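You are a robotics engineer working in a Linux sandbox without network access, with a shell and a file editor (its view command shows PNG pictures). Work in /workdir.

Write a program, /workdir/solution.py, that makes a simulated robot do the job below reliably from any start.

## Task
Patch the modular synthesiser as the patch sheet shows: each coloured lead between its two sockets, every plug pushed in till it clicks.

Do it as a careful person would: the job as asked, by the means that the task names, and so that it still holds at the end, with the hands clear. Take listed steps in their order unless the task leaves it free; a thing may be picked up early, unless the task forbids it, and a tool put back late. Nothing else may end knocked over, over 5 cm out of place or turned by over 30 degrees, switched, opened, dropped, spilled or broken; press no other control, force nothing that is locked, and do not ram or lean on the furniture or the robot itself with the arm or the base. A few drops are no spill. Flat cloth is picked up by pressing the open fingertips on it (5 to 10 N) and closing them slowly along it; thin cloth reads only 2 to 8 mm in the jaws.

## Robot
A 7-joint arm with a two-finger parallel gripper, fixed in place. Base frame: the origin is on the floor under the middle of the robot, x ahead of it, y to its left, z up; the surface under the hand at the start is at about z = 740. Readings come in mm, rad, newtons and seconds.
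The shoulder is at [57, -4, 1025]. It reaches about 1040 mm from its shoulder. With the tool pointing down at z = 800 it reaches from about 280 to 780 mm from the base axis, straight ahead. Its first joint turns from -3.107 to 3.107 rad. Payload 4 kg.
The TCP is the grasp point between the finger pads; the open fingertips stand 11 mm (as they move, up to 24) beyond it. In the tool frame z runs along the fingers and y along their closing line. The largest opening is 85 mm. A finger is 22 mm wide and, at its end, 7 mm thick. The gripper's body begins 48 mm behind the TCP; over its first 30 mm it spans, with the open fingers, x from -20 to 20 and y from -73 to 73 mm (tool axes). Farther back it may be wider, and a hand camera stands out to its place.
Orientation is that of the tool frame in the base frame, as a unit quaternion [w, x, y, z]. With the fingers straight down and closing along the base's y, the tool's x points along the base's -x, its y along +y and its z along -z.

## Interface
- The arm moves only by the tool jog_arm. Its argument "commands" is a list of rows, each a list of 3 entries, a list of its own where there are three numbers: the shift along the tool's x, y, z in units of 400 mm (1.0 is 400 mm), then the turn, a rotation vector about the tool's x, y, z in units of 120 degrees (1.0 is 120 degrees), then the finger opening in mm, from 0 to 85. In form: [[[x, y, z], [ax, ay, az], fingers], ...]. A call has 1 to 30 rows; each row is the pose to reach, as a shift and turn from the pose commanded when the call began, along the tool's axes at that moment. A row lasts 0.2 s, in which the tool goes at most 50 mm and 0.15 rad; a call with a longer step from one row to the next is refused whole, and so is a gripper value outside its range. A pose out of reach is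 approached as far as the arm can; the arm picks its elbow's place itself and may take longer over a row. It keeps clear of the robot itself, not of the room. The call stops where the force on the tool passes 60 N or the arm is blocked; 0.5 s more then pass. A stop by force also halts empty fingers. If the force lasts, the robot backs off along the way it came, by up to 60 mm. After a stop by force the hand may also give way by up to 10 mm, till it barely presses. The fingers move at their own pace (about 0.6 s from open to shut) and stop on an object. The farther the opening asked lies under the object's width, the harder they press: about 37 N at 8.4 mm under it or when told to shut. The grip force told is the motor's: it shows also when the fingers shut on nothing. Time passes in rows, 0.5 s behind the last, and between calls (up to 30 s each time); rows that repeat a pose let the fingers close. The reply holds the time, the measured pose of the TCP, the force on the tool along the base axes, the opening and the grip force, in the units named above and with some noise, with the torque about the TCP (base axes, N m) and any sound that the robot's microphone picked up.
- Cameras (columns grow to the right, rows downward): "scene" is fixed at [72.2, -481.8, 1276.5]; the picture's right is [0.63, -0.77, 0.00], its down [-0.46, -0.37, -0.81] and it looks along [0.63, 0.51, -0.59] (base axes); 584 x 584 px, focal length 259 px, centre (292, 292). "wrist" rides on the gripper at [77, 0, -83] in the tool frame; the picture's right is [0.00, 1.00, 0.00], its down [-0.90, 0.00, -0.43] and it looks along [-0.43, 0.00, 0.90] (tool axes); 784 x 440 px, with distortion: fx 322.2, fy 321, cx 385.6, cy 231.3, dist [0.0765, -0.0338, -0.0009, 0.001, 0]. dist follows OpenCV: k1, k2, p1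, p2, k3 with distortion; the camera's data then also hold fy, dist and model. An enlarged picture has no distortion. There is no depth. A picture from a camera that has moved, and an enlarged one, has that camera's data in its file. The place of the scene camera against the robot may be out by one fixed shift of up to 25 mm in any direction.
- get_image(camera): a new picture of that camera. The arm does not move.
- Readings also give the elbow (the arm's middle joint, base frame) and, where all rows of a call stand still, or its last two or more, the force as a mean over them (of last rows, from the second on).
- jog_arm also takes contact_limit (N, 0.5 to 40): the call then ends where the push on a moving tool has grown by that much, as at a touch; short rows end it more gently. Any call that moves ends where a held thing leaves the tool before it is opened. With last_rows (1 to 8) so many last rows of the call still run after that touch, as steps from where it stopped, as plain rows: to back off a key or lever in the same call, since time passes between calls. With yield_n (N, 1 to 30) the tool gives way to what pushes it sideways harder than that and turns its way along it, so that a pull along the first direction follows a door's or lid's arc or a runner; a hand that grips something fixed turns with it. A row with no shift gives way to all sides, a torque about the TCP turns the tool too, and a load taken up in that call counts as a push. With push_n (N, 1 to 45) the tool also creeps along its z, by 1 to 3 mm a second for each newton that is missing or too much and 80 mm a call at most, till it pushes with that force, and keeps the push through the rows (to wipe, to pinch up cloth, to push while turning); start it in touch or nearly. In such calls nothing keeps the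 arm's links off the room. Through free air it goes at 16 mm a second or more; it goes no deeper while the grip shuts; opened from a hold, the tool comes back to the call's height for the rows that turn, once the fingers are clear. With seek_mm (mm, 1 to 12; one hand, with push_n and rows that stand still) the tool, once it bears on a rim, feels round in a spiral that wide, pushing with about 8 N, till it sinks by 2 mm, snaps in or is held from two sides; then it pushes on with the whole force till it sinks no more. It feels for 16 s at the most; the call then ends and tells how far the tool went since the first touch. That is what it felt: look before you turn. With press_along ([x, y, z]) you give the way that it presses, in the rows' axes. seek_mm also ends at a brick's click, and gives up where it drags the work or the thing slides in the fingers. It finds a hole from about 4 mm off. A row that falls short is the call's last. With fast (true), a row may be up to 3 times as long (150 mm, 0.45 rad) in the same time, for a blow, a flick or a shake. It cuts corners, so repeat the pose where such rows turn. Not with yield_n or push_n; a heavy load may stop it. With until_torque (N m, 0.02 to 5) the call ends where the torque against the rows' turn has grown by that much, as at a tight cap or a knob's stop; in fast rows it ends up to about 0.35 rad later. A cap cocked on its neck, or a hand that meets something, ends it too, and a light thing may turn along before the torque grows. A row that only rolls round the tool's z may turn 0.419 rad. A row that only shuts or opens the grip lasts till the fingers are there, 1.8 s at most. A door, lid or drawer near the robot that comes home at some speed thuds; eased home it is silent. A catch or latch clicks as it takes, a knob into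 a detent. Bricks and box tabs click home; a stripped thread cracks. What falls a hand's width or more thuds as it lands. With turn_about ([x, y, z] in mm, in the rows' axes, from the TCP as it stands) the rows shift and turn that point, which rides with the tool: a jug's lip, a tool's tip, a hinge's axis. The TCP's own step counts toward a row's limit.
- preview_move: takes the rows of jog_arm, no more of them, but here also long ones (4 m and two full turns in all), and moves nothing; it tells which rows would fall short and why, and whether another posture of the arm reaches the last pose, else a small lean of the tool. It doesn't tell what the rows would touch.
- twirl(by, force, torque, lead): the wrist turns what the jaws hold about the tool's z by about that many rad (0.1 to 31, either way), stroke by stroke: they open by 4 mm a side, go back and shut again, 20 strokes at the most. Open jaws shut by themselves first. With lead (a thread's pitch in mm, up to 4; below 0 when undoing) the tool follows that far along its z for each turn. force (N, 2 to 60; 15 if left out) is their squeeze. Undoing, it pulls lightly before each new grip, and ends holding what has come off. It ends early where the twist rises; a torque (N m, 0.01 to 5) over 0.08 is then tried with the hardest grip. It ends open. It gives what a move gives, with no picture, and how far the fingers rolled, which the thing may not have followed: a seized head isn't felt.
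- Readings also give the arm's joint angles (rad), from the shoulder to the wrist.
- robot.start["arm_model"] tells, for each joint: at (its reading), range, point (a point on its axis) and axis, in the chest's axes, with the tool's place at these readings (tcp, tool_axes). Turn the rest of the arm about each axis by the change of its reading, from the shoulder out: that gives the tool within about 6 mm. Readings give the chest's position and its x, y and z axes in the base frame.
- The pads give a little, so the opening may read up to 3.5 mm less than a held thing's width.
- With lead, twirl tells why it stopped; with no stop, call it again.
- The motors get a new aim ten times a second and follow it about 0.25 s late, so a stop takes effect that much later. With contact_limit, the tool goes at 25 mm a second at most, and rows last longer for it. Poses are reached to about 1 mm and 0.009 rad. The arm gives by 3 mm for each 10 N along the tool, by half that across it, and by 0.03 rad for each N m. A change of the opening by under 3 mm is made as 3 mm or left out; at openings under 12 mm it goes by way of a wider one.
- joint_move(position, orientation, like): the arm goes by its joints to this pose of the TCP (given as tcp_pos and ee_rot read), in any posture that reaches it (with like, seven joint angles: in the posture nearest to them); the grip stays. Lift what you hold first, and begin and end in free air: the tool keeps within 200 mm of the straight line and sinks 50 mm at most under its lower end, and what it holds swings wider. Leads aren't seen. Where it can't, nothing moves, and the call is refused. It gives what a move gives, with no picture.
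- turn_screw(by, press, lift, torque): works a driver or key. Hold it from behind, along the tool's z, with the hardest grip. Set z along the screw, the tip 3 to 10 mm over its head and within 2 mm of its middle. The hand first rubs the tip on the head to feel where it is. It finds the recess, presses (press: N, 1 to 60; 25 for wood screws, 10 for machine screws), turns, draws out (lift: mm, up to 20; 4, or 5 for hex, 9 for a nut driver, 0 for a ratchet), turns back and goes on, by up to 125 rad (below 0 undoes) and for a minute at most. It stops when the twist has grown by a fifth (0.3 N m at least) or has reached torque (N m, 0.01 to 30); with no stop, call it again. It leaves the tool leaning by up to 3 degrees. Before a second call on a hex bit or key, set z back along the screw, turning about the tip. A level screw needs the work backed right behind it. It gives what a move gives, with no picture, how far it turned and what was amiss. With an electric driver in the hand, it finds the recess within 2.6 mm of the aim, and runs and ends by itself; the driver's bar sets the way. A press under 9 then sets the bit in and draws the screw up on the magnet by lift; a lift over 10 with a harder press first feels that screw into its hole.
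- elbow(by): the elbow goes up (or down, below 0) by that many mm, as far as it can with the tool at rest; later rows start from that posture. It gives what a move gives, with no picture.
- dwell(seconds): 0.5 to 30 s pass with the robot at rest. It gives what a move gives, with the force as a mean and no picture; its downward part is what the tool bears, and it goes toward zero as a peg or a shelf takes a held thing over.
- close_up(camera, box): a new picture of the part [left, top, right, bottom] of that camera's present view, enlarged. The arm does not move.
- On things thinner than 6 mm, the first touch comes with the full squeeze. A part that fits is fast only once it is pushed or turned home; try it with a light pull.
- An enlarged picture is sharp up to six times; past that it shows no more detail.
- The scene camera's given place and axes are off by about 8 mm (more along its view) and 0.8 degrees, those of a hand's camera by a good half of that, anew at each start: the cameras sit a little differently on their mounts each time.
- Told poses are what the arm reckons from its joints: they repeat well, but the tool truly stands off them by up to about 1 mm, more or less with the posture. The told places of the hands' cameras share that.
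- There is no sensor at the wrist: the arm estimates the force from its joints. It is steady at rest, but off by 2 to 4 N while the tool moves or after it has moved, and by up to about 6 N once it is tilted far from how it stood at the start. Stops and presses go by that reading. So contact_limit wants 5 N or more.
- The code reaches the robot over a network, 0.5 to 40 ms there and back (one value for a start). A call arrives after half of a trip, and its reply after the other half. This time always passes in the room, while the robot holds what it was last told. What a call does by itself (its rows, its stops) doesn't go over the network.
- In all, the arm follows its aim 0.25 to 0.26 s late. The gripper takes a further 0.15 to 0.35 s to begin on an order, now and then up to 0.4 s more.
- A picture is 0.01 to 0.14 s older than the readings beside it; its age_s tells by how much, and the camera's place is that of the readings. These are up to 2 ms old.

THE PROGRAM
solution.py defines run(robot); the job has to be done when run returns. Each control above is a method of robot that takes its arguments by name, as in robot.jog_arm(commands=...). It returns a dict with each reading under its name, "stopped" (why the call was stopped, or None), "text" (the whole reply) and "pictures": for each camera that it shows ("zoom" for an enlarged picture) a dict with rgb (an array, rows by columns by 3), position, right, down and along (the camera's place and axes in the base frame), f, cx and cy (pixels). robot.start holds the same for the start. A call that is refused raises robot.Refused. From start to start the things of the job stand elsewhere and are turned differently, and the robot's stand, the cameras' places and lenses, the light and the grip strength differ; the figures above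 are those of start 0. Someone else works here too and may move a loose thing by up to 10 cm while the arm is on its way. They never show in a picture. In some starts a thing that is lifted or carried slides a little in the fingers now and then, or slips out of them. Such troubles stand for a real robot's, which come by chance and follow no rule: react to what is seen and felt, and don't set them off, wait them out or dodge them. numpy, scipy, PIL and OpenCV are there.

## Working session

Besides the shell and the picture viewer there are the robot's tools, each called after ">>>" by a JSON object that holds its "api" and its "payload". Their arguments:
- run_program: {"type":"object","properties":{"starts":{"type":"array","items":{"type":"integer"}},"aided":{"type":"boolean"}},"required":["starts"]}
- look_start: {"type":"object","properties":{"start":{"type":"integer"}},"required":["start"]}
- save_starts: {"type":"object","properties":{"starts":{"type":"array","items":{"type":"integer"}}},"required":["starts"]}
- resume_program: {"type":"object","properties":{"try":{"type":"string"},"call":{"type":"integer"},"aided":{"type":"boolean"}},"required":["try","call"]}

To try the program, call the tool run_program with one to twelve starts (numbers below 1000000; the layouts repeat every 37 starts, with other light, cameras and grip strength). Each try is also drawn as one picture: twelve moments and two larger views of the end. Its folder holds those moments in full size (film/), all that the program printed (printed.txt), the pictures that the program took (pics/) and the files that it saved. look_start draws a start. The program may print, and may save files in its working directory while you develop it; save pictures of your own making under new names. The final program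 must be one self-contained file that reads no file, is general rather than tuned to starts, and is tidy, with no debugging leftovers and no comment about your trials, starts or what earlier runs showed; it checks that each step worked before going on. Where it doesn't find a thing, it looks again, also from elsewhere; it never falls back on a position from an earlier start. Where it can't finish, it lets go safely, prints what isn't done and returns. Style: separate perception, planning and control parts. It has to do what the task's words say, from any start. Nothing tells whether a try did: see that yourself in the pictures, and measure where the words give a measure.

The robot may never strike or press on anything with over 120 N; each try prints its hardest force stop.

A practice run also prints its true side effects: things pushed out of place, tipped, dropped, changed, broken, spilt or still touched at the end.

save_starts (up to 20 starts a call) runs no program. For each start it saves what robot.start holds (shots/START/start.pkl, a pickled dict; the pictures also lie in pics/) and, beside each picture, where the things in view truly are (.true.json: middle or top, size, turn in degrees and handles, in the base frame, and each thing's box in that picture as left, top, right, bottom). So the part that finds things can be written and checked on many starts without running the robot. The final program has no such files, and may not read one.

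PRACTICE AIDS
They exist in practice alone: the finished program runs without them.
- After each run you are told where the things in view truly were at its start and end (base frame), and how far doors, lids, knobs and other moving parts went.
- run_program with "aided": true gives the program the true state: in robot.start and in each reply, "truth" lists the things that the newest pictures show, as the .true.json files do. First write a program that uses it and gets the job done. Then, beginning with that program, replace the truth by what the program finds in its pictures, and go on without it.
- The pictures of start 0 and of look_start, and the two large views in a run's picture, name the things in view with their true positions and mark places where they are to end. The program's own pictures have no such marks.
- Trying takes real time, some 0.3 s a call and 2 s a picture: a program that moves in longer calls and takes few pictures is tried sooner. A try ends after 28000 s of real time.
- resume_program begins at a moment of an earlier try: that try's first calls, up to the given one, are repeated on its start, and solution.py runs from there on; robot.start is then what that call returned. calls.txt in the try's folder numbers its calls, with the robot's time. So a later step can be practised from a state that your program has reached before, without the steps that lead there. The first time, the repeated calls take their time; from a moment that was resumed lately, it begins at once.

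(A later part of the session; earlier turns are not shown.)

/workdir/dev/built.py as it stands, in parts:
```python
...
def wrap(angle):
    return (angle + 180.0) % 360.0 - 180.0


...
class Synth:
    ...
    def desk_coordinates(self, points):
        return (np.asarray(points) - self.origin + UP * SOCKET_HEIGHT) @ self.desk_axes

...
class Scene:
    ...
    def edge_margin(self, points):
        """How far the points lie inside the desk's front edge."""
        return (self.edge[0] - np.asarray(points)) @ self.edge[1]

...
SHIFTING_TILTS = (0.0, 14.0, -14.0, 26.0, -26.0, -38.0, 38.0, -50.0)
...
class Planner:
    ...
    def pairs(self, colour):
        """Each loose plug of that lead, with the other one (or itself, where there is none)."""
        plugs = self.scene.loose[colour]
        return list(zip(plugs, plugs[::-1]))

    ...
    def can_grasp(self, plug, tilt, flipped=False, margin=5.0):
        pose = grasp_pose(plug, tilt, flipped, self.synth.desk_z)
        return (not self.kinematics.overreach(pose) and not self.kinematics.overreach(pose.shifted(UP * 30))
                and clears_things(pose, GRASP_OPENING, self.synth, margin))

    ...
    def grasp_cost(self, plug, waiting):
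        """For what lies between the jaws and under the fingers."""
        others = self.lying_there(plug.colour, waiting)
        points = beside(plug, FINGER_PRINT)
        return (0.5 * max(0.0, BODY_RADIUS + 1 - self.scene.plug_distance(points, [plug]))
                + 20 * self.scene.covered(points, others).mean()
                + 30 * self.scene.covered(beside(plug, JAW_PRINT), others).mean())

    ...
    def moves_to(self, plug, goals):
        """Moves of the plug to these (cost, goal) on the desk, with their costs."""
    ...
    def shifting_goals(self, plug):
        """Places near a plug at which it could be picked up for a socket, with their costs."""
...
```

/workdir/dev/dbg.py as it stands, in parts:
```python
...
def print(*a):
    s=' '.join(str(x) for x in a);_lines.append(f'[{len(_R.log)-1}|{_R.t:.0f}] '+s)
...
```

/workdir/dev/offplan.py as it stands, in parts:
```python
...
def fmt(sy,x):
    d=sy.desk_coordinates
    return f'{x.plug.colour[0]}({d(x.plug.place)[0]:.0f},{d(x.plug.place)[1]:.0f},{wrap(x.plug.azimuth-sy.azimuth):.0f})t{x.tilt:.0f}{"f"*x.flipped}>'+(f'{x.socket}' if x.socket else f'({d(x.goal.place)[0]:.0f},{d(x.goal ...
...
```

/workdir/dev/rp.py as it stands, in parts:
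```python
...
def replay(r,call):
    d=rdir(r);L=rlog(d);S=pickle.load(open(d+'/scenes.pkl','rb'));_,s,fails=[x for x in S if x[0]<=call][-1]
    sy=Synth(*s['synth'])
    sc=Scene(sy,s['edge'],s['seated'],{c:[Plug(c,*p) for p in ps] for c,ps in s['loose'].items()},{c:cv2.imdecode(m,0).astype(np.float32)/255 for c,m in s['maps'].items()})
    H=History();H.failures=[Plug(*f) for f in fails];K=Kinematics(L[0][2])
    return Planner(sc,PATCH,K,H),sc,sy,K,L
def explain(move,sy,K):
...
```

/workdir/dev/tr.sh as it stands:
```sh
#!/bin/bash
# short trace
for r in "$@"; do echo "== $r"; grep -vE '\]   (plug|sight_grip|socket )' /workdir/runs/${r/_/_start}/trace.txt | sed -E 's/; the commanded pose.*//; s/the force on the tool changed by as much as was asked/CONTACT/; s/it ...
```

```bash
cd /workdir/dev; cat src/00_head.py src/40_scene.py
```

```text
"""Patch a modular synthesiser as its patch sheet shows.

The hand camera is calibrated on the front panel, the sheet is read, and the
leads are fitted one by one.  A lead is lifted by one plug, its free plug is
laid down on a clear part of the desk, and both plugs are then pushed home.

The file has four parts: geometry, perception, planning and control.
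Lengths are in mm, forces in N, and angles in degrees unless named otherwise.
"""
import collections
import contextlib
import functools
import itertools
import math
from dataclasses import dataclass, replace

import cv2
import numpy as np
from scipy.optimize import least_squares
from scipy.spatial.transform import Rotation

# =============================================================================
# Geometry: the shapes of the things, and frames
# =============================================================================

UP = np.array([0.0, 0.0, 1.0])
NOMINAL_DESK_Z = 740.0

# The front panel, in panel axes: along the socket row, up the slope, outward.
SOCKET_COUNT = 12
SOCKET_PITCH = 36.0
SOCKET_HEIGHT = 57.0
PANEL_SLOPE = 55.0
MODULE_EDGES = (-216.0, -144.0, -72.0, 36.0, 108.0, 216.0)
MODULES = tuple(zip(MODULE_EDGES, MODULE_EDGES[1:]))
RINGS = np.array([[(i - 5.5) * SOCKET_PITCH, 0.0, 0.0] for i in range(SOCKET_COUNT)])
LAMPS = np.array([[(a + b) / 2, 49.8, 1.5] for a, b in MODULES])
SCREWS = np.array([[x, y, 0.6] for a, b in MODULES for x in (a + 5, b - 5) for y in (-28.1, 79.1)])

# The case, measured from the middle of the socket row.
CASE_HALF_WIDTH = 230.0
CASE_FRONT = 23.0
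CASE_BACK = 146.0
CASE_HEIGHT = 128.0
CHEEK_WIDTH = 14.0
FOOT_ASIDE, FOOT_FRONT, FOOT_BACK = 190.0, -2.0, -122.0

# A plug, measured along its axis backward from the shoulder behind the pin.
PIN_LENGTH = 30.0
BODY_FRONT, BODY_BACK, BOOT_END = 6.2, 33.9, 44.0
BODY_RADIUS = 7.1
PLUG_WIDTH = 15.0
AXIS_HEIGHT = 7.3
GRIP_POINT = 21.0
CORD_LENGTH = {"red": 350.0, "yellow": 410.0, "blue": 350.0, "green": 350.0, "purple": 350.0}

# The hand, in tool axes.
CAMERA_PLACE = np.array([77.0, 0.0, -83.0])
CAMERA_LEAN = 25.6
FINGER_TIP = 23.5
FINGER_HALF_WIDTH = 11.0
FINGER_THICKNESS = 13.5


def unit(vector):
    return np.asarray(vector, float) / np.linalg.norm(vector)


def heading(azimuth):
    """The level unit vector with that azimuth."""
    angle = math.radians(azimuth)
    return np.array([math.cos(angle), math.sin(angle), 0.0])


def direction(azimuth, pitch):
    """The unit vector with that azimuth that rises by pitch."""
    angle = math.radians(pitch)
    return heading(azimuth) * math.cos(angle) + UP * math.sin(angle)


def azimuth_of(vector):
    return math.degrees(math.atan2(vector[1], vector[0]))


def wrap(angle):
    return (angle + 180.0) % 360.0 - 180.0


def turn_matrix(rotation_vector):
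    return cv2.Rodrigues(np.asarray(rotation_vector, float))[0]


def turn_vector(matrix):
    return Rotation.from_matrix(matrix).as_rotvec()


@dataclass(frozen=True)
class Pose:
    """A pose of the tool.

    The hand camera looks toward the azimuth, the fingers tilt from straight
    down toward it, and lean to its left.
    """
    place: np.ndarray
    azimuth: float
    tilt: float = 0.0
    lean: float = 0.0

    @property
    def axes(self):
        left = heading(self.azimuth + 90)
        fingers = direction(self.azimuth, self.tilt - 90)
        upright = np.column_stack([np.cross(left, fingers), left, fingers])
        return turn_matrix(heading(self.azimuth) * math.radians(self.lean)) @ upright

    @staticmethod
    def from_axes(place, axes):
        back = np.cross(axes[:, 1], UP)
        lean = math.degrees(math.asin(axes[2, 1]))
        tilt = math.degrees(math.asin(np.clip(axes[:, 2] @ unit(back), -1, 1)))
        return Pose(np.asarray(place, float), azimuth_of(back), tilt, lean)

    def shifted(self, shift):
        return replace(self, place=self.place + shift)

    def at_height(self, z):
        return self.shifted(UP * (z - self.place[2]))

    def turned_near(self, azimuth):
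        """The same pose, its azimuth written as near as can be to the given one."""
        return replace(self, azimuth=azimuth + wrap(self.azimuth - azimuth))

    def blend(self, other, share):
        mix = lambda a, b: a + (b - a) * share
        return Pose(mix(self.place, other.place), mix(self.azimuth, other.azimuth),
                    mix(self.tilt, other.tilt), mix(self.lean, other.lean))

    def to_base(self, points):
        return self.place + np.asarray(points) @ self.axes.T

    def to_tool(self, points):
        return (np.asarray(points) - self.place) @ self.axes


@dataclass(frozen=True)
class Synth:
    """Where the synthesiser stands: the middle of its socket row, and the
    azimuth in which one looks at its panel."""
    origin: np.ndarray
    azimuth: float

    @property
    def desk_z(self):
        return self.origin[2] - SOCKET_HEIGHT

    @property
    def panel_axes(self):
        along, slope = heading(self.azimuth - 90), direction(self.azimuth, PANEL_SLOPE)
        return np.column_stack([along, slope, np.cross(along, slope)])

    @property
    def inward(self):
        return -self.panel_axes[:, 2]

    @property
    def desk_axes(self):
        return np.column_stack([heading(self.azimuth - 90), -heading(self.azimuth), UP])

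    def on_panel(self, points):
        return self.origin + np.asarray(points) @ self.panel_axes.T

    def socket(self, number):
        return self.on_panel(RINGS[number - 1])

    def plug_at(self, number, colour, gap=0.0):
        """A plug in line with that socket, its shoulder so far from home."""
        return Plug(colour, self.socket(number) - self.inward * (GRIP_POINT + gap), self.inward)

    def on_desk(self, points):
        """Base coordinates of (to the right, in front of the sockets, over the desk)."""
        return self.origin - UP * SOCKET_HEIGHT + np.asarray(points) @ self.desk_axes.T

    def desk_coordinates(self, points):
        return (np.asarray(points) - self.origin + UP * SOCKET_HEIGHT) @ self.desk_axes

    def front_foot(self, side):
        return self.on_desk((side * FOOT_ASIDE, FOOT_FRONT, 0))

    def swung(self, side, length):
        """The case with that end (1 right, -1 left) so much farther back, turned about the far back foot."""
        pivot, angle = self.on_desk((-side * FOOT_ASIDE, FOOT_BACK, 0)), side * length / (2 * FOOT_ASIDE)
        return Synth(pivot + turn_matrix(UP * angle) @ (self.origin - pivot), self.azimuth + math.degrees(angle))

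    def carried(self, pose, other):
        """Where a hand that holds the case goes when the case is moved to the other stand."""
        return replace(pose, place=other.on_desk(self.desk_coordinates(pose.place)),
                       azimuth=pose.azimuth + wrap(other.azimuth - self.azimuth))

    def case_distance(self, points):
        """How far the points are outside the case (a lower bound near its edges)."""
        right, front, height = np.moveaxis(self.desk_coordinates(points), -1, 0)
        cheek = np.where(np.abs(right) > MODULE_EDGES[-1] - 3, 4.0, 0.0)
        panel = (np.asarray(points) - self.origin) @ self.panel_axes[:, 2] - cheek
        return np.maximum.reduce([np.abs(right) - CASE_HALF_WIDTH, front - CASE_FRONT,
                                  -front - CASE_BACK, height - CASE_HEIGHT, panel])


@dataclass(frozen=True)
class Plug:
    """A plug: the place of its grip point, and the way that its pin points."""
    colour: str
    place: np.ndarray
    axis: np.ndarray

    @property
    def azimuth(self):
        return azimuth_of(self.axis)

    @property
    def pitch(self):
        return math.degrees(math.asin(np.clip(self.axis[2], -1, 1)))

    def point(self, behind_shoulder):
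        """Points on the axis, so far behind the shoulder."""
        return self.place + np.multiply.outer(GRIP_POINT - np.asarray(behind_shoulder), self.axis)

    def in_tool(self, pose):
        return Plug(self.colour, pose.to_tool(self.place), self.axis @ pose.axes)

    def in_base(self, pose):
        return Plug(self.colour, pose.to_base(self.place), pose.axes @ self.axis)




# =============================================================================
# Perception: the whole scene
# =============================================================================

@dataclass(frozen=True)
class Scene:
    """What a round of looks has shown: the colours in the sockets, the loose plugs, and maps of the cords."""
    synth: Synth
    edge: tuple
    seated: dict
    loose: dict
    maps: dict

    @staticmethod
    def seen_in(views, synth, seated, edge=None):
        loose = {}
        for colour in LEAD_CHROMA:
            plugs = distinct_plugs([found for view in views for found in loose_plugs(view, synth, colour)])
            loose[colour] = plugs[:2 - list(seated.values()).count(colour)]
        if edge is None:
            inside = [plug.place for plugs in loose.values() for plug in plugs]
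            edge = front_edge(views, synth, np.array([synth.on_desk((0, 100, 0)), *inside]))
        return Scene(synth, edge, seated, loose, lead_maps(views, synth))

    def edge_margin(self, points):
        """How far the points lie inside the desk's front edge."""
        return (self.edge[0] - np.asarray(points)) @ self.edge[1]

    def covered(self, points, colours):
        """For each point, how far leads of those colours lie there."""
        right, front, _ = self.synth.desk_coordinates(points).T
        rows = np.clip((front - DESK_FRONT[0]) / DESK_CELL + 0.5, 0, len(DESK_FRONT) - 1).astype(int)
        columns = np.clip((right - DESK_RIGHT[0]) / DESK_CELL + 0.5, 0, len(DESK_RIGHT) - 1).astype(int)
        return sum((self.maps[colour][rows, columns] for colour in colours), np.zeros(len(rows)))

    def plug_distance(self, points, ignored):
        """The least level distance from the points to the axis of a loose plug."""
        stations = np.linspace(-PIN_LENGTH, BOOT_END, 20)
        axes = [plug.point(stations) for plugs in self.loose.values() for plug in plugs
                if not any(plug is other for other in ignored)]
        if not axes:
            return math.inf
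        return np.linalg.norm((np.vstack(axes)[:, None] - points)[..., :2], axis=-1).min()

    def lies_under(self, colour, other):
        """Whether the other lead crosses over this one, which then shows in two pieces there."""
        masks = [(self.maps[name] > 0.4).astype(np.uint8) for name in (colour, other)]
        meetings = cv2.dilate(cv2.dilate(masks[0], disc(2)) & cv2.dilate(masks[1], disc(2)), disc(4))
        count, labels = cv2.connectedComponents(meetings)
        pieces = np.zeros(2)
        for label in range(1, count):
            pieces += [cv2.connectedComponents(mask * (labels == label))[0] for mask in masks]
        return pieces[0] > pieces[1]

    def entries(self, colour):
        """The places, in desk coordinates, where a cord of that colour goes under the case."""
        half, front = CASE_HALF_WIDTH + 10, CASE_FRONT + 10
        corners = [(-half, -CASE_BACK, 0), (-half, front, 0), (half, front, 0), (half, -CASE_BACK, 0)]
        ring = np.vstack([np.linspace(a, b, int(math.dist(a, b))) for a, b in zip(corners, corners[1:])])
        shown = np.flatnonzero(self.covered(self.synth.on_desk(ring), [colour]) > 0.4)
        return [ring[run].mean(axis=0) for run in np.split(shown, np.flatnonzero(np.diff(shown) > 6) + 1)
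                if len(run) > 1]

    def ringed_foot(self, colour, leeway):
        """The side (1 right, -1 left, else 0) of the front foot round which that cord may lie.

        Its two strands then run to either side of the foot, and it is long enough to get behind it.
        """
        plugs = self.loose[colour]
        if len(plugs) < 2:
            return 0
        places = self.synth.desk_coordinates([plug.place for plug in plugs]) * (1, 1, 0)
        for side, pair in itertools.product((1, -1), itertools.combinations(self.entries(colour), 2)):
            foot = np.array([side * FOOT_ASIDE, FOOT_FRONT, 0])
            strands = list(zip(places, min(pair, pair[::-1], key=lambda ends: sum(map(math.dist, places, ends)))))
            length = sum(math.dist(place, entry) + math.dist(entry, foot) for place, entry in strands)
            asides = [np.cross(unit(entry - place), foot - place)[2] for place, entry in strands]
            if length < CORD_LENGTH[colour] + 25 + leeway and min(asides) < leeway and max(asides) > -leeway:
                return side
        return 0

    def slack(self, colour, side):
        """How much longer a cord is than the straight way from its plugs round that foot."""
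        foot = self.synth.front_foot(side)
        return CORD_LENGTH[colour] - 20 - sum(math.dist(plug.point(BOOT_END), foot) for plug in self.loose[colour])
```

```bash
cd /workdir/dev; cat src/55_paths.py
```

```text
# =============================================================================
# Planning: poses and paths
# =============================================================================

GRASP_OPENING = 24.0
TRAVEL_HEIGHT = 215.0
CARRY_HEIGHT = 173.0
STANDOFF = PIN_LENGTH + 32.0
EASY_STRAIN = 0.04

# Where a plug is looked at from on the way down to it, as (aside, over the grasp).
CLOSE_LOOKS = ((45.0, 125.0), (-20.0, 85.0))

# A free plug hangs so far behind the held one, and its tip so much lower than the cord is long.
HANG_BEHIND, HANG_EXTRA = 75.0, 58.0
HANG_CLEARANCE = 105.0
LANE_FRONT = 100.0

# To get a front foot over a cord, that end of the case is lifted so high and swung so far back.
HOP_HEIGHT, HOP_LENGTH = 19.0, 55.0


def viewpoint(target, azimuth, tilt, distance):
    """The pose in which the camera has the target in the middle of its picture."""
    pose = Pose(np.zeros(3), azimuth, tilt)
    return pose.shifted(target - direction(azimuth, tilt + CAMERA_LEAN - 95) * distance - pose.to_base(CAMERA_PLACE))


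def reachable_viewpoint(kinematics, desk_z, target, azimuth, tilt, distance):
    """A pose near that viewpoint that the arm reaches, and its postures."""
    changes = grid((0, -12, 12, -25, 25, -45), (0, -10, 10, -20))
    for more_azimuth, more_tilt in sorted(changes, key=lambda change: np.abs(change).sum()):
        pose = viewpoint(target, azimuth + more_azimuth, tilt + more_tilt, distance)
        pose = kinematics.within_reach(pose.at_height(max(pose.place[2], desk_z + TRAVEL_HEIGHT)))
        postures = kinematics.postures(pose)
        if postures:
            return pose, postures
    return None, []


def grasp_pose(plug, tilt, flipped, desk_z):
    """The pose with the fingertips astride a plug on the desk.

    The camera is on the cord's side (flipped: on the pin's), and the fingers tilt away from it.
    """
    pose = Pose(np.zeros(3), plug.azimuth + 180 * flipped, tilt + (-plug.pitch if flipped else plug.pitch))
    lowest = max(desk_z + 1.3, plug.place[2] - 8)
    tips = plug.point(17.5) * (1, 1, 0) + UP * (lowest + FINGER_HALF_WIDTH * abs(math.sin(math.radians(pose.tilt))))
    return pose.shifted(tips - pose.to_base((0, 0, FINGER_TIP)))


def holding(grip, goal):
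    """The pose that brings a plug, held as the grip says in tool axes, to the goal."""
    x, _, z = grip.axis
    if x < 0:
        pose = Pose(np.zeros(3), goal.azimuth, math.degrees(math.atan2(z, -x)) + goal.pitch)
    else:
        pose = Pose(np.zeros(3), goal.azimuth + 180, math.degrees(math.atan2(-z, x)) - goal.pitch)
    return pose.shifted(goal.place - pose.to_base(grip.place))


def inserting_pose(kinematics, synth, grip, number, gap):
    """The pose that holds a plug so far from home before its socket, aslant where the arm needs it; or None."""
    tip = synth.socket(number) - synth.inward * (gap - PIN_LENGTH)
    for slant in (-1.5, 3, -6, 7):
        axis = direction(synth.azimuth, PANEL_SLOPE - 90 + slant)
        pose = holding(grip, Plug(grip.colour, tip - axis * (PIN_LENGTH + GRIP_POINT), axis))
        if (not kinematics.overreach(pose) and not kinematics.overreach(pose.shifted(synth.inward * (gap + 6)))
                and clears_things(pose.shifted(synth.inward * (gap - 12)), PLUG_WIDTH, synth, 0.0)):
            return pose
    return None


def overhead(kinematics, pose, desk_z):
    """A pose above that one, from which the arm may go elsewhere by its joints."""
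    return kinematics.within_reach(kinematics.leaning_out(pose.at_height(desk_z + TRAVEL_HEIGHT)))


def close_looks(kinematics, grasp, synth):
    """The poses from which a plug is looked at on the way down to it, the first one away from the case."""
    left = heading(grasp.azimuth + 90)
    away = max((left, -left), key=lambda way: synth.case_distance(grasp.place + way * 20))
    return [kinematics.within_reach(grasp.shifted(away * aside + UP * height)) for aside, height in CLOSE_LOOKS]


def ways_in(kinematics, grasp, synth):
    """The poses in which the fingers may come down, on a plug or before or behind it, to slide along it then."""
    poses = [grasp.shifted(heading(grasp.azimuth) * shift) for shift in (12, -12, 24, -24, 36)]
    return [grasp] + [pose for pose in poses
                      if clears_things(pose, GRASP_OPENING, synth) and not kinematics.overreach(pose)]


def finger_ways(grasp, desk_z):
    """The points through which the fingertips come down to a grasp, as a grid of places by heights."""
    across = GRASP_OPENING / 2 + np.array([0.0, 3, 6, 9])
    tips = grasp.to_base(grid(np.arange(-12, 13, 3), (*across, *-across), (FINGER_TIP,)))
    return tips[:, None] * (1, 1, 0) + np.outer(desk_z + np.arange(3, 70, 3), UP)


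@dataclass(frozen=True)
class Move:
    """One plug's way to a socket, or to a better place on the desk.

    With a draw, the plug first goes there, to pull its cord out from under the case.  With a park, the
    whole lead is lifted and its other plug, the twin, is laid down there.  The hand turns by the turn.
    """
    plug: Plug
    tilt: float
    flipped: bool
    goal: Plug
    turn: float
    socket: int = None
    twin: Plug = None
    park: np.ndarray = None
    draw: np.ndarray = None
    posture: np.ndarray = None

    def grasp(self, desk_z):
        return grasp_pose(self.plug, self.tilt, self.flipped, desk_z)

    def stages(self, synth, kinematics, start, grip):
        """The corners of the path from just over the grasp, by the names of its stages."""
        def raised(pose, height):
            return kinematics.within_reach(pose.at_height(synth.desk_z + height))

        def aloft(spot, clearance):
            place = spot * (1, 1, 0) + heading(end.azimuth) * HANG_BEHIND
            place[2] = synth.desk_z + clearance + CORD_LENGTH[self.plug.colour] + HANG_EXTRA
            return kinematics.within_reach(kinematics.leaning_out(Pose(place, end.azimuth)))

        end = holding(grip, self.goal).turned_near(start.azimuth + self.turn)
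        if self.socket is None:
            low = [raised(start, 52), raised(end, 52)]
            clear = all(clears_things(pose, PLUG_WIDTH, synth, 5.0) for pose in resampled(low, 25))
            return {"shift": low if clear else [raised(start, CARRY_HEIGHT), raised(end, CARRY_HEIGHT)],
                    "lower": [end]}
        stages = {}
        if self.draw is not None:
            far = kinematics.leaning_out(replace(start, place=self.draw)).blend(replace(start, place=self.draw), 0.5)
            stages["draw"] = [raised(start, 55), kinematics.within_reach(far)]
            start = stages["draw"][-1]
        over_start = raised(kinematics.leaning_out(start), CARRY_HEIGHT)
        over_end = raised(end, CARRY_HEIGHT)
        if self.park is None:
            return {**stages, "lift": [over_start, over_end], "approach": [end]}
        spots = hanging_route(synth, self.twin.point(BOOT_END), self.park)
        touch = aloft(self.park, -12)
        drop = over_end.place[2] - touch.place[2]
        return {**stages,
                "lift": [over_start, aloft(spots[0], 45)],
                "cross": [aloft(spot, HANG_CLEARANCE) for spot in spots],
                "lay": [touch.blend(over_end, share).at_height(touch.place[2] + drop * share ** 1.5)
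                        for share in np.linspace(0, 1, 7)],
                "approach": [end]}


def hanging_route(synth, first, last):
    """The places over which a hanging plug goes, in front of the case rather than over it."""
    line = np.linspace(first, last, 30) * (1, 1, 0) + UP * synth.desk_z
    if synth.case_distance(line[5:]).min() > 45:
        return [first, last]
    right = synth.desk_coordinates(first)[0]
    return [first, synth.on_desk((np.clip(right, -CASE_HALF_WIDTH - 60, CASE_HALF_WIDTH + 60), LANE_FRONT, 0)), last]


def fine_path(kinematics, start, corners, stride):
    """Evenly spaced poses from the start through the corners, all within reach."""
    return [kinematics.within_reach(pose) for pose in resampled([start, *corners], stride)]


def clear_path(synth, path):
    return all(clears_things(pose, PLUG_WIDTH, synth, 1.0) for pose in path)


def easiest_posture(kinematics, postures, path):
    """Of the postures from which the arm gets along the path, the one with least strain, and that strain."""
    best = (math.inf, None)
    for posture in postures:
        track = kinematics.follow(posture, path) if best[0] > EASY_STRAIN else None
        if track:
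            strains = [kinematics.strain(joints) for joints in track]
            best = min(best, (max(strains) / 2 + strains[-1], posture), key=lambda option: option[0])
    return best


def rehearsed(move, synth, kinematics):
    """The move with a posture in which the arm gets through it, or None; a hanging lead may turn either way."""
    grasp = move.grasp(synth.desk_z)
    grip = move.plug.in_tool(grasp)
    entry = overhead(kinematics, grasp, synth.desk_z)
    postures = kinematics.postures(entry)
    for turn in [move.turn] + ([] if move.park is None else [move.turn - math.copysign(360, move.turn)]):
        stages = replace(move, turn=turn).stages(synth, kinematics, grasp, grip)
        corners = [*close_looks(kinematics, grasp, synth), grasp, *itertools.chain(*stages.values())]
        path = fine_path(kinematics, entry, corners, 40)
        if move.socket:
            path += resampled([path[-1], path[-1].shifted(synth.inward * STANDOFF)], 40)
        _, posture = easiest_posture(kinematics, postures if clear_path(synth, path) else [], path)
        if posture is not None:
            return replace(move, turn=turn, posture=posture)
    return None


def approach_from_above(kinematics, desk_z, poses):
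    """A pose over the first of these and a posture in it from which the arm gets through them, or None."""
    if any(kinematics.overreach(pose) for pose in poses):
        return None
    entry = overhead(kinematics, poses[0], desk_z)
    _, posture = easiest_posture(kinematics, kinematics.postures(entry), fine_path(kinematics, entry, poses, 40))
    return None if posture is None else (entry, posture)


def cheek_grasps(synth, side, station):
    """The poses with the fingertips astride that wooden cheek, so far up its slope, the best first.

    The more the fingers tilt, the nearer the wrist stays to the shoulder, and the more the arm can lift.
    """
    spot = synth.on_panel((side * (CASE_HALF_WIDTH - CHEEK_WIDTH / 2), station, 0))
    for tilt, way in grid((PANEL_SLOPE, 42, 30, 18, 5), (1, -1)):
        pose = Pose(np.zeros(3), synth.azimuth + 90 * (1 - way), tilt * way)
        corner = FINGER_HALF_WIDTH * math.sin(math.radians(PANEL_SLOPE - tilt))
        yield pose.shifted(spot - synth.inward * corner - pose.to_base((0, 0, FINGER_TIP)))


def cheek_approach(kinematics, synth, side, station, goal):
    """A grasp of that cheek with which the arm can take the case to the goal, and the way to it; or None."""
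    for grasp in cheek_grasps(synth, side, station):
        end = synth.carried(grasp, goal)
        way = approach_from_above(kinematics, synth.desk_z, [
            grasp.shifted(-synth.inward * 30), grasp, grasp.shifted(UP * HOP_HEIGHT), end.shifted(UP * HOP_HEIGHT), end])
        if way:
            return grasp, way
    return None
```

```bash
cd /workdir/dev; cat src/60_choice.py; cat rp.py
```

```text
# =============================================================================
# Planning: which plug goes where next
# =============================================================================

INSERTING_TILTS, STRETCHING_TILTS = (18.0, 22.0, 14.0, 27.0), (32.0, 37.0)
SHIFTING_TILTS = (0.0, 14.0, -14.0, 26.0, -26.0, -38.0, 38.0, -50.0)
LOOP_FRONT = 185.0
SHIFT_COST = 3.5

# A twin touches down so much nearer to the first socket than the cord is long, and the cord then springs
# back.  It comes to rest (so far aside of that socket, turned so far from the sockets' way) when it is laid
# on the side to which the cord bends, and when it is laid against the bend.
PARK_SLACK = 100.0
TWIN_WITH_BEND, TWIN_AGAINST_BEND = (185.0, 66.0), (115.0, 83.0)

# Places beside a plug, as (behind the shoulder, aside): between the jaws, under the fingers, and the room
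# that a laid plug wants.
JAW_PRINT = grid(np.arange(6, 33, 2), (-12, -10, -8, 8, 10, 12))
FINGER_PRINT = grid(np.arange(6, 37, 2), (-25, -22, -19, -16, -13, -10, 10, 13, 16, 19, 22, 25))
PLUG_ROOM = grid(np.arange(-40, 71, 4), np.arange(-36, 37, 4))


def beside(plug, pattern):
    return plug.point(pattern[:, 0]) + heading(plug.azimuth + 90) * pattern[:, 1:]


def cheapest(options, most=None):
    """The (cost, option) pairs whose cost is finite, the cheapest first."""
    return sorted((option for option in options if option[0] < math.inf), key=lambda option: option[0])[:most]


@dataclass(frozen=True)
class Parking:
    """A way to begin a lead: its first socket, and the side, place and room for the twin."""
    socket: int
    side: int
    spot: np.ndarray
    room: np.ndarray


class History:
    """What has been tried: the plugs whose move failed, the shifts of each lead, and the parkings by socket and side."""

    def __init__(self):
        self.failures = []
        self.shifts = collections.Counter()
        self.parks = collections.Counter()

    def note(self, move, synth):
        if move.socket is None:
            self.shifts[move.plug.colour] += 1
        elif move.park is not None:
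            self.parks[move.socket, np.sign(synth.desk_coordinates(move.park)[0] - RINGS[move.socket - 1, 0])] += 1


def bend_side(plug, twin):
    """The side (1 right, -1 left) to which the cord bends, as seen along the plug."""
    return math.copysign(1, (twin.place - plug.place) @ heading(plug.azimuth - 90))


class Planner:
    """Chooses the next move in a scene. Costs are in no unit; 1 is a small drawback."""

    def __init__(self, scene, patch, kinematics, history):
        self.scene, self.synth = scene, scene.synth
        self.patch = patch
        self.kinematics = kinematics
        self.history = history
        self.waiting = frozenset(colour for colour in patch if len(self.free_sockets(colour)) == 2)
        for name in ("inserting_tilts", "parkings", "lead_cost", "first_cost", "order_cost"):
            setattr(self, name, functools.lru_cache(maxsize=None)(getattr(self, name)))

    def free_sockets(self, colour):
        return [number for number in self.patch[colour] if number not in self.scene.seated]

    def pairs(self, colour):
        """Each loose plug of that lead, with the other one (or itself, where there is none)."""
        plugs = self.scene.loose[colour]
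        return list(zip(plugs, plugs[::-1]))

    # ---- single plugs

    def can_grasp(self, plug, tilt, flipped=False, margin=5.0):
        pose = grasp_pose(plug, tilt, flipped, self.synth.desk_z)
        return (not self.kinematics.overreach(pose) and not self.kinematics.overreach(pose.shifted(UP * 30))
                and clears_things(pose, GRASP_OPENING, self.synth, margin))

    def inserting_tilts(self, colour, number):
        """The tilts with which a plug may be taken off the desk for that socket, with some reach to spare."""
        def reaches(tilt):
            grip = level.in_tool(grasp_pose(level, tilt, False, 0))
            return not any(self.kinematics.overreach(holding(grip, self.synth.plug_at(number, colour, gap)))
                           for gap in (-12, STANDOFF))

        level = lying_plug(colour, np.zeros(3), 0, 0)
        tilts = list(filter(reaches, INSERTING_TILTS)) or filter(reaches, STRETCHING_TILTS)
        return sorted(tilts, key=lambda tilt: not reaches(tilt - 3))

    def grasping_tilts(self, plug, number):
        return [tilt for tilt in self.inserting_tilts(plug.colour, number) if self.can_grasp(plug, tilt)]

    def last_moves(self, plug, number):
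        """The moves of a lead's second plug to its socket, turning it so that the cord does not wind round it."""
        first = next(other for other in self.patch[plug.colour] if other != number)
        side = math.copysign(90, self.synth.desk_coordinates(plug.place)[0] - RINGS[first - 1, 0])
        turn = side + wrap(self.synth.azimuth - plug.azimuth - side)
        goal = self.synth.plug_at(number, plug.colour, STANDOFF)
        return [Move(plug, tilt, False, goal, turn, number) for tilt in self.grasping_tilts(plug, number)[:3]]

    def gets_home(self, plug, number):
        return any(rehearsed(move, self.synth, self.kinematics) for move in self.last_moves(plug, number)[:2])

    def lying_there(self, colour, waiting):
        """The other leads that lie as they were seen, once only these are still waiting."""
        return [other for other in self.patch if other != colour and (other in waiting or other not in self.waiting)]

    def grasp_cost(self, plug, waiting):
        """For what lies between the jaws and under the fingers."""
        others = self.lying_there(plug.colour, waiting)
        points = beside(plug, FINGER_PRINT)
        return (0.5 * max(0.0, BODY_RADIUS + 1 - self.scene.plug_distance(points, [plug]))
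                + 20 * self.scene.covered(points, others).mean()
                + 30 * self.scene.covered(beside(plug, JAW_PRINT), others).mean())

    def resting_cost(self, plug, number):
        """For a plug that is to be laid there and picked up again for that socket, other leads apart."""
        ends = plug.point([-PIN_LENGTH, BOOT_END])
        edge, case = self.scene.edge_margin(ends).min(), self.synth.case_distance(ends).min()
        if edge < 10 or case < 25:
            return math.inf
        strays = [lying_plug(plug.colour, plug.place + heading(way) * 25, plug.azimuth + turn, self.synth.desk_z)
                  for way, turn in ((0, 20), (90, -20), (180, -20), (270, 20))]
        awkward = sum(not self.grasping_tilts(stray, number) for stray in strays)
        return max(0.0, 55 - edge) / 10 + max(0.0, 55 - case) / 15 + 1.2 * awkward

    def crowding_cost(self, colour, room, waiting):
        """For laying a plug in that room, among leads of which these are still on the desk and the rest fitted."""
        right, front, _ = self.synth.desk_coordinates(room).T
        cost = 25 * self.scene.covered(room, self.lying_there(colour, waiting)).mean()
        for other in set(self.patch) - {colour} - waiting:
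            low, high = sorted(RINGS[np.array(self.patch[other]) - 1, 0])
            cost += 12 * np.mean((right > low - 15) & (right < high + 15) & (front < LOOP_FRONT))
        return cost

    def laying_cost(self, plug, number):
        return self.resting_cost(plug, number) + self.crowding_cost(plug.colour, beside(plug, PLUG_ROOM), self.waiting)

    # ---- the order of the leads

    def parkings(self, colour, bend):
        """The ways to lay the twin of a lead whose cord bends to that side, with their costs."""
        synth, options = self.synth, []
        for (first, second), side in itertools.product(itertools.permutations(self.patch[colour]), (1, -1)):
            right = RINGS[first - 1, 0]
            touch = right + side * (CORD_LENGTH[colour] - PARK_SLACK)
            front = np.clip(self.scene.edge_margin(synth.on_desk((touch, 0, 0))) - 75, 50, 100)
            aside, turn = TWIN_WITH_BEND if side == bend else TWIN_AGAINST_BEND
            twin = lying_plug(colour, synth.on_desk((right + side * aside, 42 + 0.75 * front, 0)),
                              synth.azimuth - side * turn, synth.desk_z)
            room = synth.on_desk(grid(np.linspace(right + side * (aside - 65), touch + side * 15, 40),
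                                      front + np.arange(-30, 61, 4), (0,)))
            cost = (min(self.resting_cost(twin, second), 12.0) + 4.0 * (not self.gets_home(twin, second))
                    + 3.0 * (side * (second - first) < 0) + 1.0 * (side != bend) + 6.0 * self.history.parks[first, side])
            options.append((cost, Parking(first, side, synth.on_desk((touch, front, 0)), room)))
        return options

    def parking_costs(self, colour, bend, waiting):
        """The ways to lay the twin among the leads, of which these are still on the desk."""
        return [(cost + self.crowding_cost(colour, parking.room, waiting), parking)
                for cost, parking in self.parkings(colour, bend)]

    def lead_cost(self, colour, other):
        """For fitting a lead while the other is on the desk: for lifting it from under that, or burying that."""
        low, high = sorted(RINGS[np.array(self.patch[colour]) - 1, 0])
        loop = self.synth.on_desk(grid(np.arange(low - 15, high + 16, 3), np.arange(30, LOOP_FRONT, 3), (0,)))
        return min(self.scene.covered(loop, [other]).sum() / 25, 6.0) + 8.0 * self.scene.lies_under(colour, other)

    def first_cost(self, colour, waiting):
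        """The cost of fitting the waiting leads, this one first and the rest in their best order."""
        rest = waiting - {colour}
        own = min((cost + self.grasp_cost(plug, rest) + SHIFT_COST * (not self.grasping_tilts(plug, parking.socket))
                   for plug, twin in self.pairs(colour)
                   for cost, parking in self.parking_costs(colour, bend_side(plug, twin), rest)), default=0.0)
        return own + sum(self.lead_cost(colour, other) for other in rest) + self.order_cost(rest)

    def order_cost(self, waiting):
        return min((self.first_cost(colour, waiting) for colour in waiting), default=0.0)

    def lead_order(self):
        """The waiting leads, the best one to begin with first."""
        failed = [plug.colour for plug in self.history.failures[-4:]]
        return sorted(self.waiting, key=lambda colour: (
            self.first_cost(colour, self.waiting) + 3.0 * max(0, failed.count(colour) - 1), colour))

    # ---- moves

    def draws(self, twin):
        """The places, the best first, to which a plug may be drawn to get its cord out from under the case."""
        entries = self.scene.entries(twin.colour)
        if not entries:
            return [None]
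        middle = np.mean(entries, axis=0)
        core = np.clip(middle, (70 - CASE_HALF_WIDTH, 70 - CASE_BACK, 0), (CASE_HALF_WIDTH - 70, CASE_FRONT - 70, 0))
        outward = azimuth_of(self.synth.desk_axes @ (middle - core))
        return [twin.point(BOOT_END) + heading(outward + turn) * CORD_LENGTH[twin.colour] * share + UP * 110
                for share, turn in ((0.8, 0), (0.8, -25), (0.8, 25), (0.55, 0))]

    def first_moves(self, plug, twin, bend):
        """The moves that begin a lead with that plug, with their costs."""
        turn, draws = wrap(self.synth.azimuth - plug.azimuth), self.draws(twin)
        for cost, parking in self.parking_costs(plug.colour, bend, self.waiting):
            goal = self.synth.plug_at(parking.socket, plug.colour, STANDOFF)
            for (i, tilt), (j, draw) in itertools.product(enumerate(self.grasping_tilts(plug, parking.socket)[:2]),
                                                          enumerate(draws)):
                yield cost + 0.5 * (i + j), Move(plug, tilt, False, goal, turn, parking.socket, twin, parking.spot, draw)

    def inserting_moves(self, plug, twin, bend):
        """The moves of a plug straight to a socket, with their costs."""
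        sockets = self.free_sockets(plug.colour)
        if len(sockets) == 2:
            return list(self.first_moves(plug, twin, bend))
        return [(0.3 * i + max(0.0, abs(move.turn) - 130) / 15, move)
                for i, move in enumerate(self.last_moves(plug, sockets[0]))]

    def moves_to(self, plug, goals):
        """Moves of the plug to these (cost, goal) on the desk, with their costs."""
        number = self.free_sockets(plug.colour)[0]
        grasps = [(tilt, flipped) for tilt in SHIFTING_TILTS for flipped in (False, True)
                  if self.can_grasp(plug, tilt, flipped)]
        goals = [(cost, goal) for cost, goal in goals if grasps and self.scene.edge_margin(goal.place) > 30
                 and self.scene.plug_distance(goal.point([-PIN_LENGTH, 0, GRIP_POINT, BOOT_END]), [plug]) > 32]
        for cost, goal in cheapest((cost + self.laying_cost(goal, number), goal) for cost, goal in goals):
            usable = itertools.islice((grasp for grasp in grasps if self.can_grasp(goal, *grasp)), 3)
            yield [(cost + 0.5 * rank, Move(plug, tilt, flipped, goal, wrap(goal.azimuth - plug.azimuth)))
                   for rank, (tilt, flipped) in enumerate(usable)]

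    def shifting_goals(self, plug):
        """Places near a plug at which it could be picked up for a socket, with their costs."""
        colour = plug.colour
        anchors = [self.synth.socket(number) for number in self.patch[colour] if number in self.scene.seated]
        for distance, way, turn in grid((60, 110, 160, 230), np.arange(0, 360, 30), (0, -40, 40, -80, 80)):
            goal = lying_plug(colour, plug.place + heading(way) * distance, plug.azimuth + turn, self.synth.desk_z)
            tethered = all(np.linalg.norm(goal.point(BOOT_END) - anchor) < CORD_LENGTH[colour] - 60 for anchor in anchors)
            if tethered and self.can_grasp(goal, INSERTING_TILTS[1]):
                yield SHIFT_COST + 2.5 * self.history.shifts[colour] + (distance - 60) / 60 + abs(turn) / 50, goal

    def best_shift(self, plug, twin, bound):
        """The move to a better place that costs least with the move to a socket after it, if under the bound."""
        best, bend, found = (bound, None), bend_side(plug, twin), 0
        for moves in itertools.islice(self.moves_to(plug, self.shifting_goals(plug)), 50):
            if moves and moves[0][0] < best[0] and found < 6:
                goal = moves[0][1].goal
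                sequel, _ = self.first_possible(self.inserting_moves(goal, twin, bend), best[0] - moves[0][0], 4)
                cost, move = self.first_possible(moves, best[0] - sequel) if sequel < math.inf else (sequel, None)
                if move:
                    best, found = (cost + sequel, move), found + 1
        return best if best[1] else (math.inf, None)

    def tightening_move(self, colour, side):
        """A move that draws a cord out from under the case or, if it lies round that foot, tight against the foot."""
        foot = self.synth.front_foot(side)
        wanted = self.scene.slack(colour, side) + 25
        moves = []
        for plug, twin in self.pairs(colour):
            way = azimuth_of(plug.place - foot)
            apart = math.copysign(1, wrap(way - azimuth_of(twin.place - foot)))
            length = np.linalg.norm((plug.place - foot)[:2])
            goals = [(swing / 25 + 8 * (1 - share) + self.grasp_cost(plug, self.waiting),
                      lying_plug(colour, foot + heading(way + apart * swing) * (length + wanted * share),
                                 way + apart * swing * turn, self.synth.desk_z))
                     for swing, share, turn in grid(np.arange(0, 91, 10), (1, 0.75, 0.5), (1, 0.5))]
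            moves += itertools.chain(*itertools.islice(self.moves_to(plug, goals), 10))
        return self.first_possible(moves)[1]

    def first_possible(self, moves, bound=math.inf, most=24):
        """The cheapest of the moves under the bound that the arm gets through, with its cost."""
        for cost, move in cheapest(moves, most):
            move = rehearsed(move, self.synth, self.kinematics) if cost < bound else None
            if move:
                return cost, move
        return math.inf, None

    def best_move(self, colour):
        """The best move of a plug of that lead, or None."""
        options = []
        for plug, twin in self.pairs(colour):
            failures = sum(np.linalg.norm(failed.place - plug.place) < 20 for failed in self.history.failures)
            own = self.grasp_cost(plug, self.waiting) + 2.0 * failures
            cost, move = self.first_possible(self.inserting_moves(plug, twin, bend_side(plug, twin)))
            options.append((own + cost + 2.0 * failures, move, own, plug, twin))
        best = min((option[:2] for option in options), key=lambda option: option[0], default=(math.inf, None))
        for _, _, own, plug, twin in options:
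            if best[0] > own + SHIFT_COST:
                cost, shift = self.best_shift(plug, twin, best[0] - own)
                best = (own + cost, shift) if shift else best
        return best[1]

    def next_move(self):
        """The best move towards beginning a lead, or None."""
        return next(filter(None, map(self.best_move, self.lead_order())), None)

    def laying_path(self, colour, number, tether, tilt, pose, joints):
        """The corners by which a plug that is held before that socket is laid down within reach of its tether."""
        synth, goals = self.synth, []
        for aside, front, turn in grid((0, -50, 50, -100, 100), (90, 115, 140), (0, -30, 30)):
            spot = synth.on_desk((RINGS[number - 1, 0] + aside, front, 0))
            goal = lying_plug(colour, spot, synth.azimuth + turn, synth.desk_z)
            if tether is None or 100 < np.linalg.norm(spot - tether) < CORD_LENGTH[colour] - 50:
                goals.append((self.laying_cost(goal, number) + abs(aside) / 60 + abs(turn) / 40, goal))
        for (_, goal), more_tilt in itertools.product(cheapest(goals, 8), (0, 15, 30)):
            end = grasp_pose(goal, tilt + more_tilt, False, synth.desk_z).shifted(UP * 3).turned_near(pose.azimuth)
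            corners = [self.kinematics.within_reach(corner.at_height(synth.desk_z + CARRY_HEIGHT))
                       for corner in (pose, end)] + [end]
            path = fine_path(self.kinematics, pose, corners, 40)[1:]
            if not self.kinematics.overreach(end) and clear_path(synth, path) and self.kinematics.follow(joints, path):
                return corners
        return None
from lib import *
import offplan
PATCH=offplan.PATCH
def replay(r,call):
    d=rdir(r);L=rlog(d);S=pickle.load(open(d+'/scenes.pkl','rb'));_,s,fails=[x for x in S if x[0]<=call][-1]
    sy=Synth(*s['synth'])
    sc=Scene(sy,s['edge'],s['seated'],{c:[Plug(c,*p) for p in ps] for c,ps in s['loose'].items()},{c:cv2.imdecode(m,0).astype(np.float32)/255 for c,m in s['maps'].items()})
    H=History();H.failures=[Plug(*f) for f in fails];K=Kinematics(L[0][2])
    return Planner(sc,PATCH,K,H),sc,sy,K,L
def explain(move,sy,K):
    grasp=move.grasp(sy.desk_z);grip=move.plug.in_tool(grasp);entry=overhead(K,grasp,sy.desk_z)
    ps=K.postures(entry);print(offplan.fmt(sy,replace(move,posture=np.ones(7))),'postures',len(ps))
    for j in ps:
        st=move.stages(sy,K,grasp,grip);j0=j
        path=fine_path(K,entry,[*close_looks(K,grasp,sy),grasp,*itertools.chain(*st.values())],40)
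        if move.socket: path+=resampled([path[-1],path[-1].shifted(sy.inward*STANDOFF)],40)
        for i,p in enumerate(path):
            n=K.step(j,p);ok=clears_things(p,PLUG_WIDTH,sy,1.0)
            if n is None or not ok: print('   ',j0,'|',i,len(path),'clear',ok,sy.desk_coordinates(p.place).round(),round(p.azimuth-sy.azimuth),round(p.tilt),round(p.lean),j);break
            j=n
        else: print('   ',j0,'ok')
```

```bash
cd /workdir/dev; cat > t1.py <<'E'
from rp import *
P,sc,sy,K,L=replay('022_77',680)
print(sc.seated)
for c,ps in sc.loose.items():
    for p in ps: print(c,sy.desk_coordinates(p.place).round(),round(wrap(p.azimuth-sy.azimuth)),round(p.pitch), 'edge',sc.edge_margin(p.place).round(), np.linalg.norm((p.place-K.shoulder)[:2]).round())
for plug,twin in P.pairs('yellow'):
    print([(t,f) for t in SHIFTING_TILTS for f in (False,True) if P.can_grasp(plug,t,f)], P.grasp_cost(plug,P.waiting))
    print(len(list(P.shifting_goals(plug))))
    n=0
    for moves in P.moves_to(plug,P.shifting_goals(plug)):
        if moves:
            n+=1
            if n<6:
                print(moves[0][0],offplan.fmt(sy,replace(moves[0][1],posture=np.ones(7))))
                explain(moves[0][1],sy,K)
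    print(n)
E
python3 t1.py; ./tr.sh 022_77 | tail -60; ls ../ ; ls -d ../*/022* | head -20
```

```text
{4: 'blue', 6: 'blue', 5: 'red', 1: 'red', 9: 'purple', 11: 'purple', 10: 'green', 7: 'green'}
yellow [-439.  -30.    7.] 106 -3 edge 258.0 754.0
yellow [-466.  -37.    7.] 120 2 edge 262.0 773.0
[] 3.5863866068569292
88
0
[] 3.9140441324761595
69
0
[177|439] bring_back
[190|470] unhook  green -1
[190|470] hop -1
[198|505]  ~ CONTACT
[213|533] make green@[-302 114 7.] az157 tilt22.0 f0 -> 7 park[-232 100.] turn-157 draw[-404 35.] bend-1 
[226|563]  ~ CONTACT
[226|563] bring_back
[229|568] Setback: CONTACT
[239|587] unhook  green -1
[239|587] make green@[-302 120 7.] az156 tilt26.0 f0 -> [-491 -16 7.] turn-69 
[258|636]   lowered short by 2.0
[268|660] unhook  green -1
[268|660] hop -1
[276|695]  ~ CONTACT
[291|723] make red@[221 157 7.] az145 tilt22.0 f0 -> 5 park[-304 100.] turn-145 bend-1 
[323|831] make red@[-219 109 7.] az65 tilt27.0 f0 -> 1 turn-65 
[356|909] make purple@[429 141 7.] az141 tilt0.0 f0 -> [342 208 7.] turn0 
[374|954]  ~ CONTACT
[374|954]   lowered short by 3.5
[384|984] make purple@[345 205 7.] az130 tilt22.0 f0 -> 9 park[340 100.] turn-130 bend1 
[416|1070] make purple@[284 103 7.] az-66 tilt27.0 f0 -> 11 turn66 
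[445|1130] make green@[-467 -4 7.] az99 tilt27.0 f0 -> 10 park[376 100.] turn-99 draw[-379 226.] bend-1 
[463|1199]  ~ CONTACT
[463|1199] bring_back
[466|1207]  ~ CONTACT
[466|1207]   lowered short by 22.5
[466|1207] Setback: CONTACT
[488|1268] unhook  green -1
[488|1268] hop -1
[496|1304]  ~ CONTACT
[499|1309] Setback: the end of the case did not stay lifted
[519|1362] make yellow@[-452 -35 7.] az59 tilt27.0 f0 -> 8 park[364 100.] turn-59 bend1 
[527|1395] Setback: the yellow plug does not lie as it was seen
[535|1408] make green@[-480 24 7.] az138 tilt14.0 f1 -> [-443 72 7.] turn-40 
[552|1454] bring_back
[555|1457] Setback: the green plug is not held properly
[571|1492] make green@[-480 24 7.] az137 tilt14.0 f1 -> [-443 71 7.] turn-40 
[586|1517]   lowered short by 4.5
[597|1541] make green@[-435 73 7.] az124 tilt27.0 f0 -> 10 park[376 100.] turn-124 draw[-287 283.] bend-1 
[630|1653]   gaps {4: -0.8, 6: 1.2, 5: 0.2, 1: -1.1, 9: 0.0, 11: 0.6, 10: 5.7}
[630|1653] make green@[305 104 7.] az-35 tilt27.0 f0 -> 7 turn35 
[669|1756] Setback: no loose plug can be taken
[683|1789] Setback: no loose plug can be taken
[695|1814] Setback: no loose plug can be taken
[707|1841] Setback: no loose plug can be taken
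[713|1855] Setback: no loose plug can be taken
[727|1886] Setback: no loose plug can be taken
[733|1898] Setback: no loose plug can be taken
[739|1911] Setback: no loose plug can be taken
[751|1935] Setback: no loose plug can be taken
[757|1949] Setback: no loose plug can be taken
[771|1981] Setback: no loose plug can be taken
[777|1994] Setback: no loose plug can be taken
[791|2026] Setback: no loose plug can be taken
[803|2051] Setback: no loose plug can be taken
[817|2085] Setback: no loose plug can be taken
[823|2098] make yellow@[-456 -32 7.] az50 tilt27.0 f0 -> 2 park[-472 100.] turn-50 bend1 
[833|2133] Setback: the yellow plug is not where it was seen
[841|2147] Setback: no loose plug can be taken
[843|2151] Stopped, as too many steps failed Not done: yellow in socket 2, yellow in socket 8.
dev
pics
runs
shots
solution.py
start0
../runs/022_start13
../runs/022_start19
../runs/022_start22
../runs/022_start23
../runs/022_start27
../runs/022_start28
../runs/022_start29
../runs/022_start31
../runs/022_start51
../runs/022_start77
../runs/022_start89
../runs/022_start92
```

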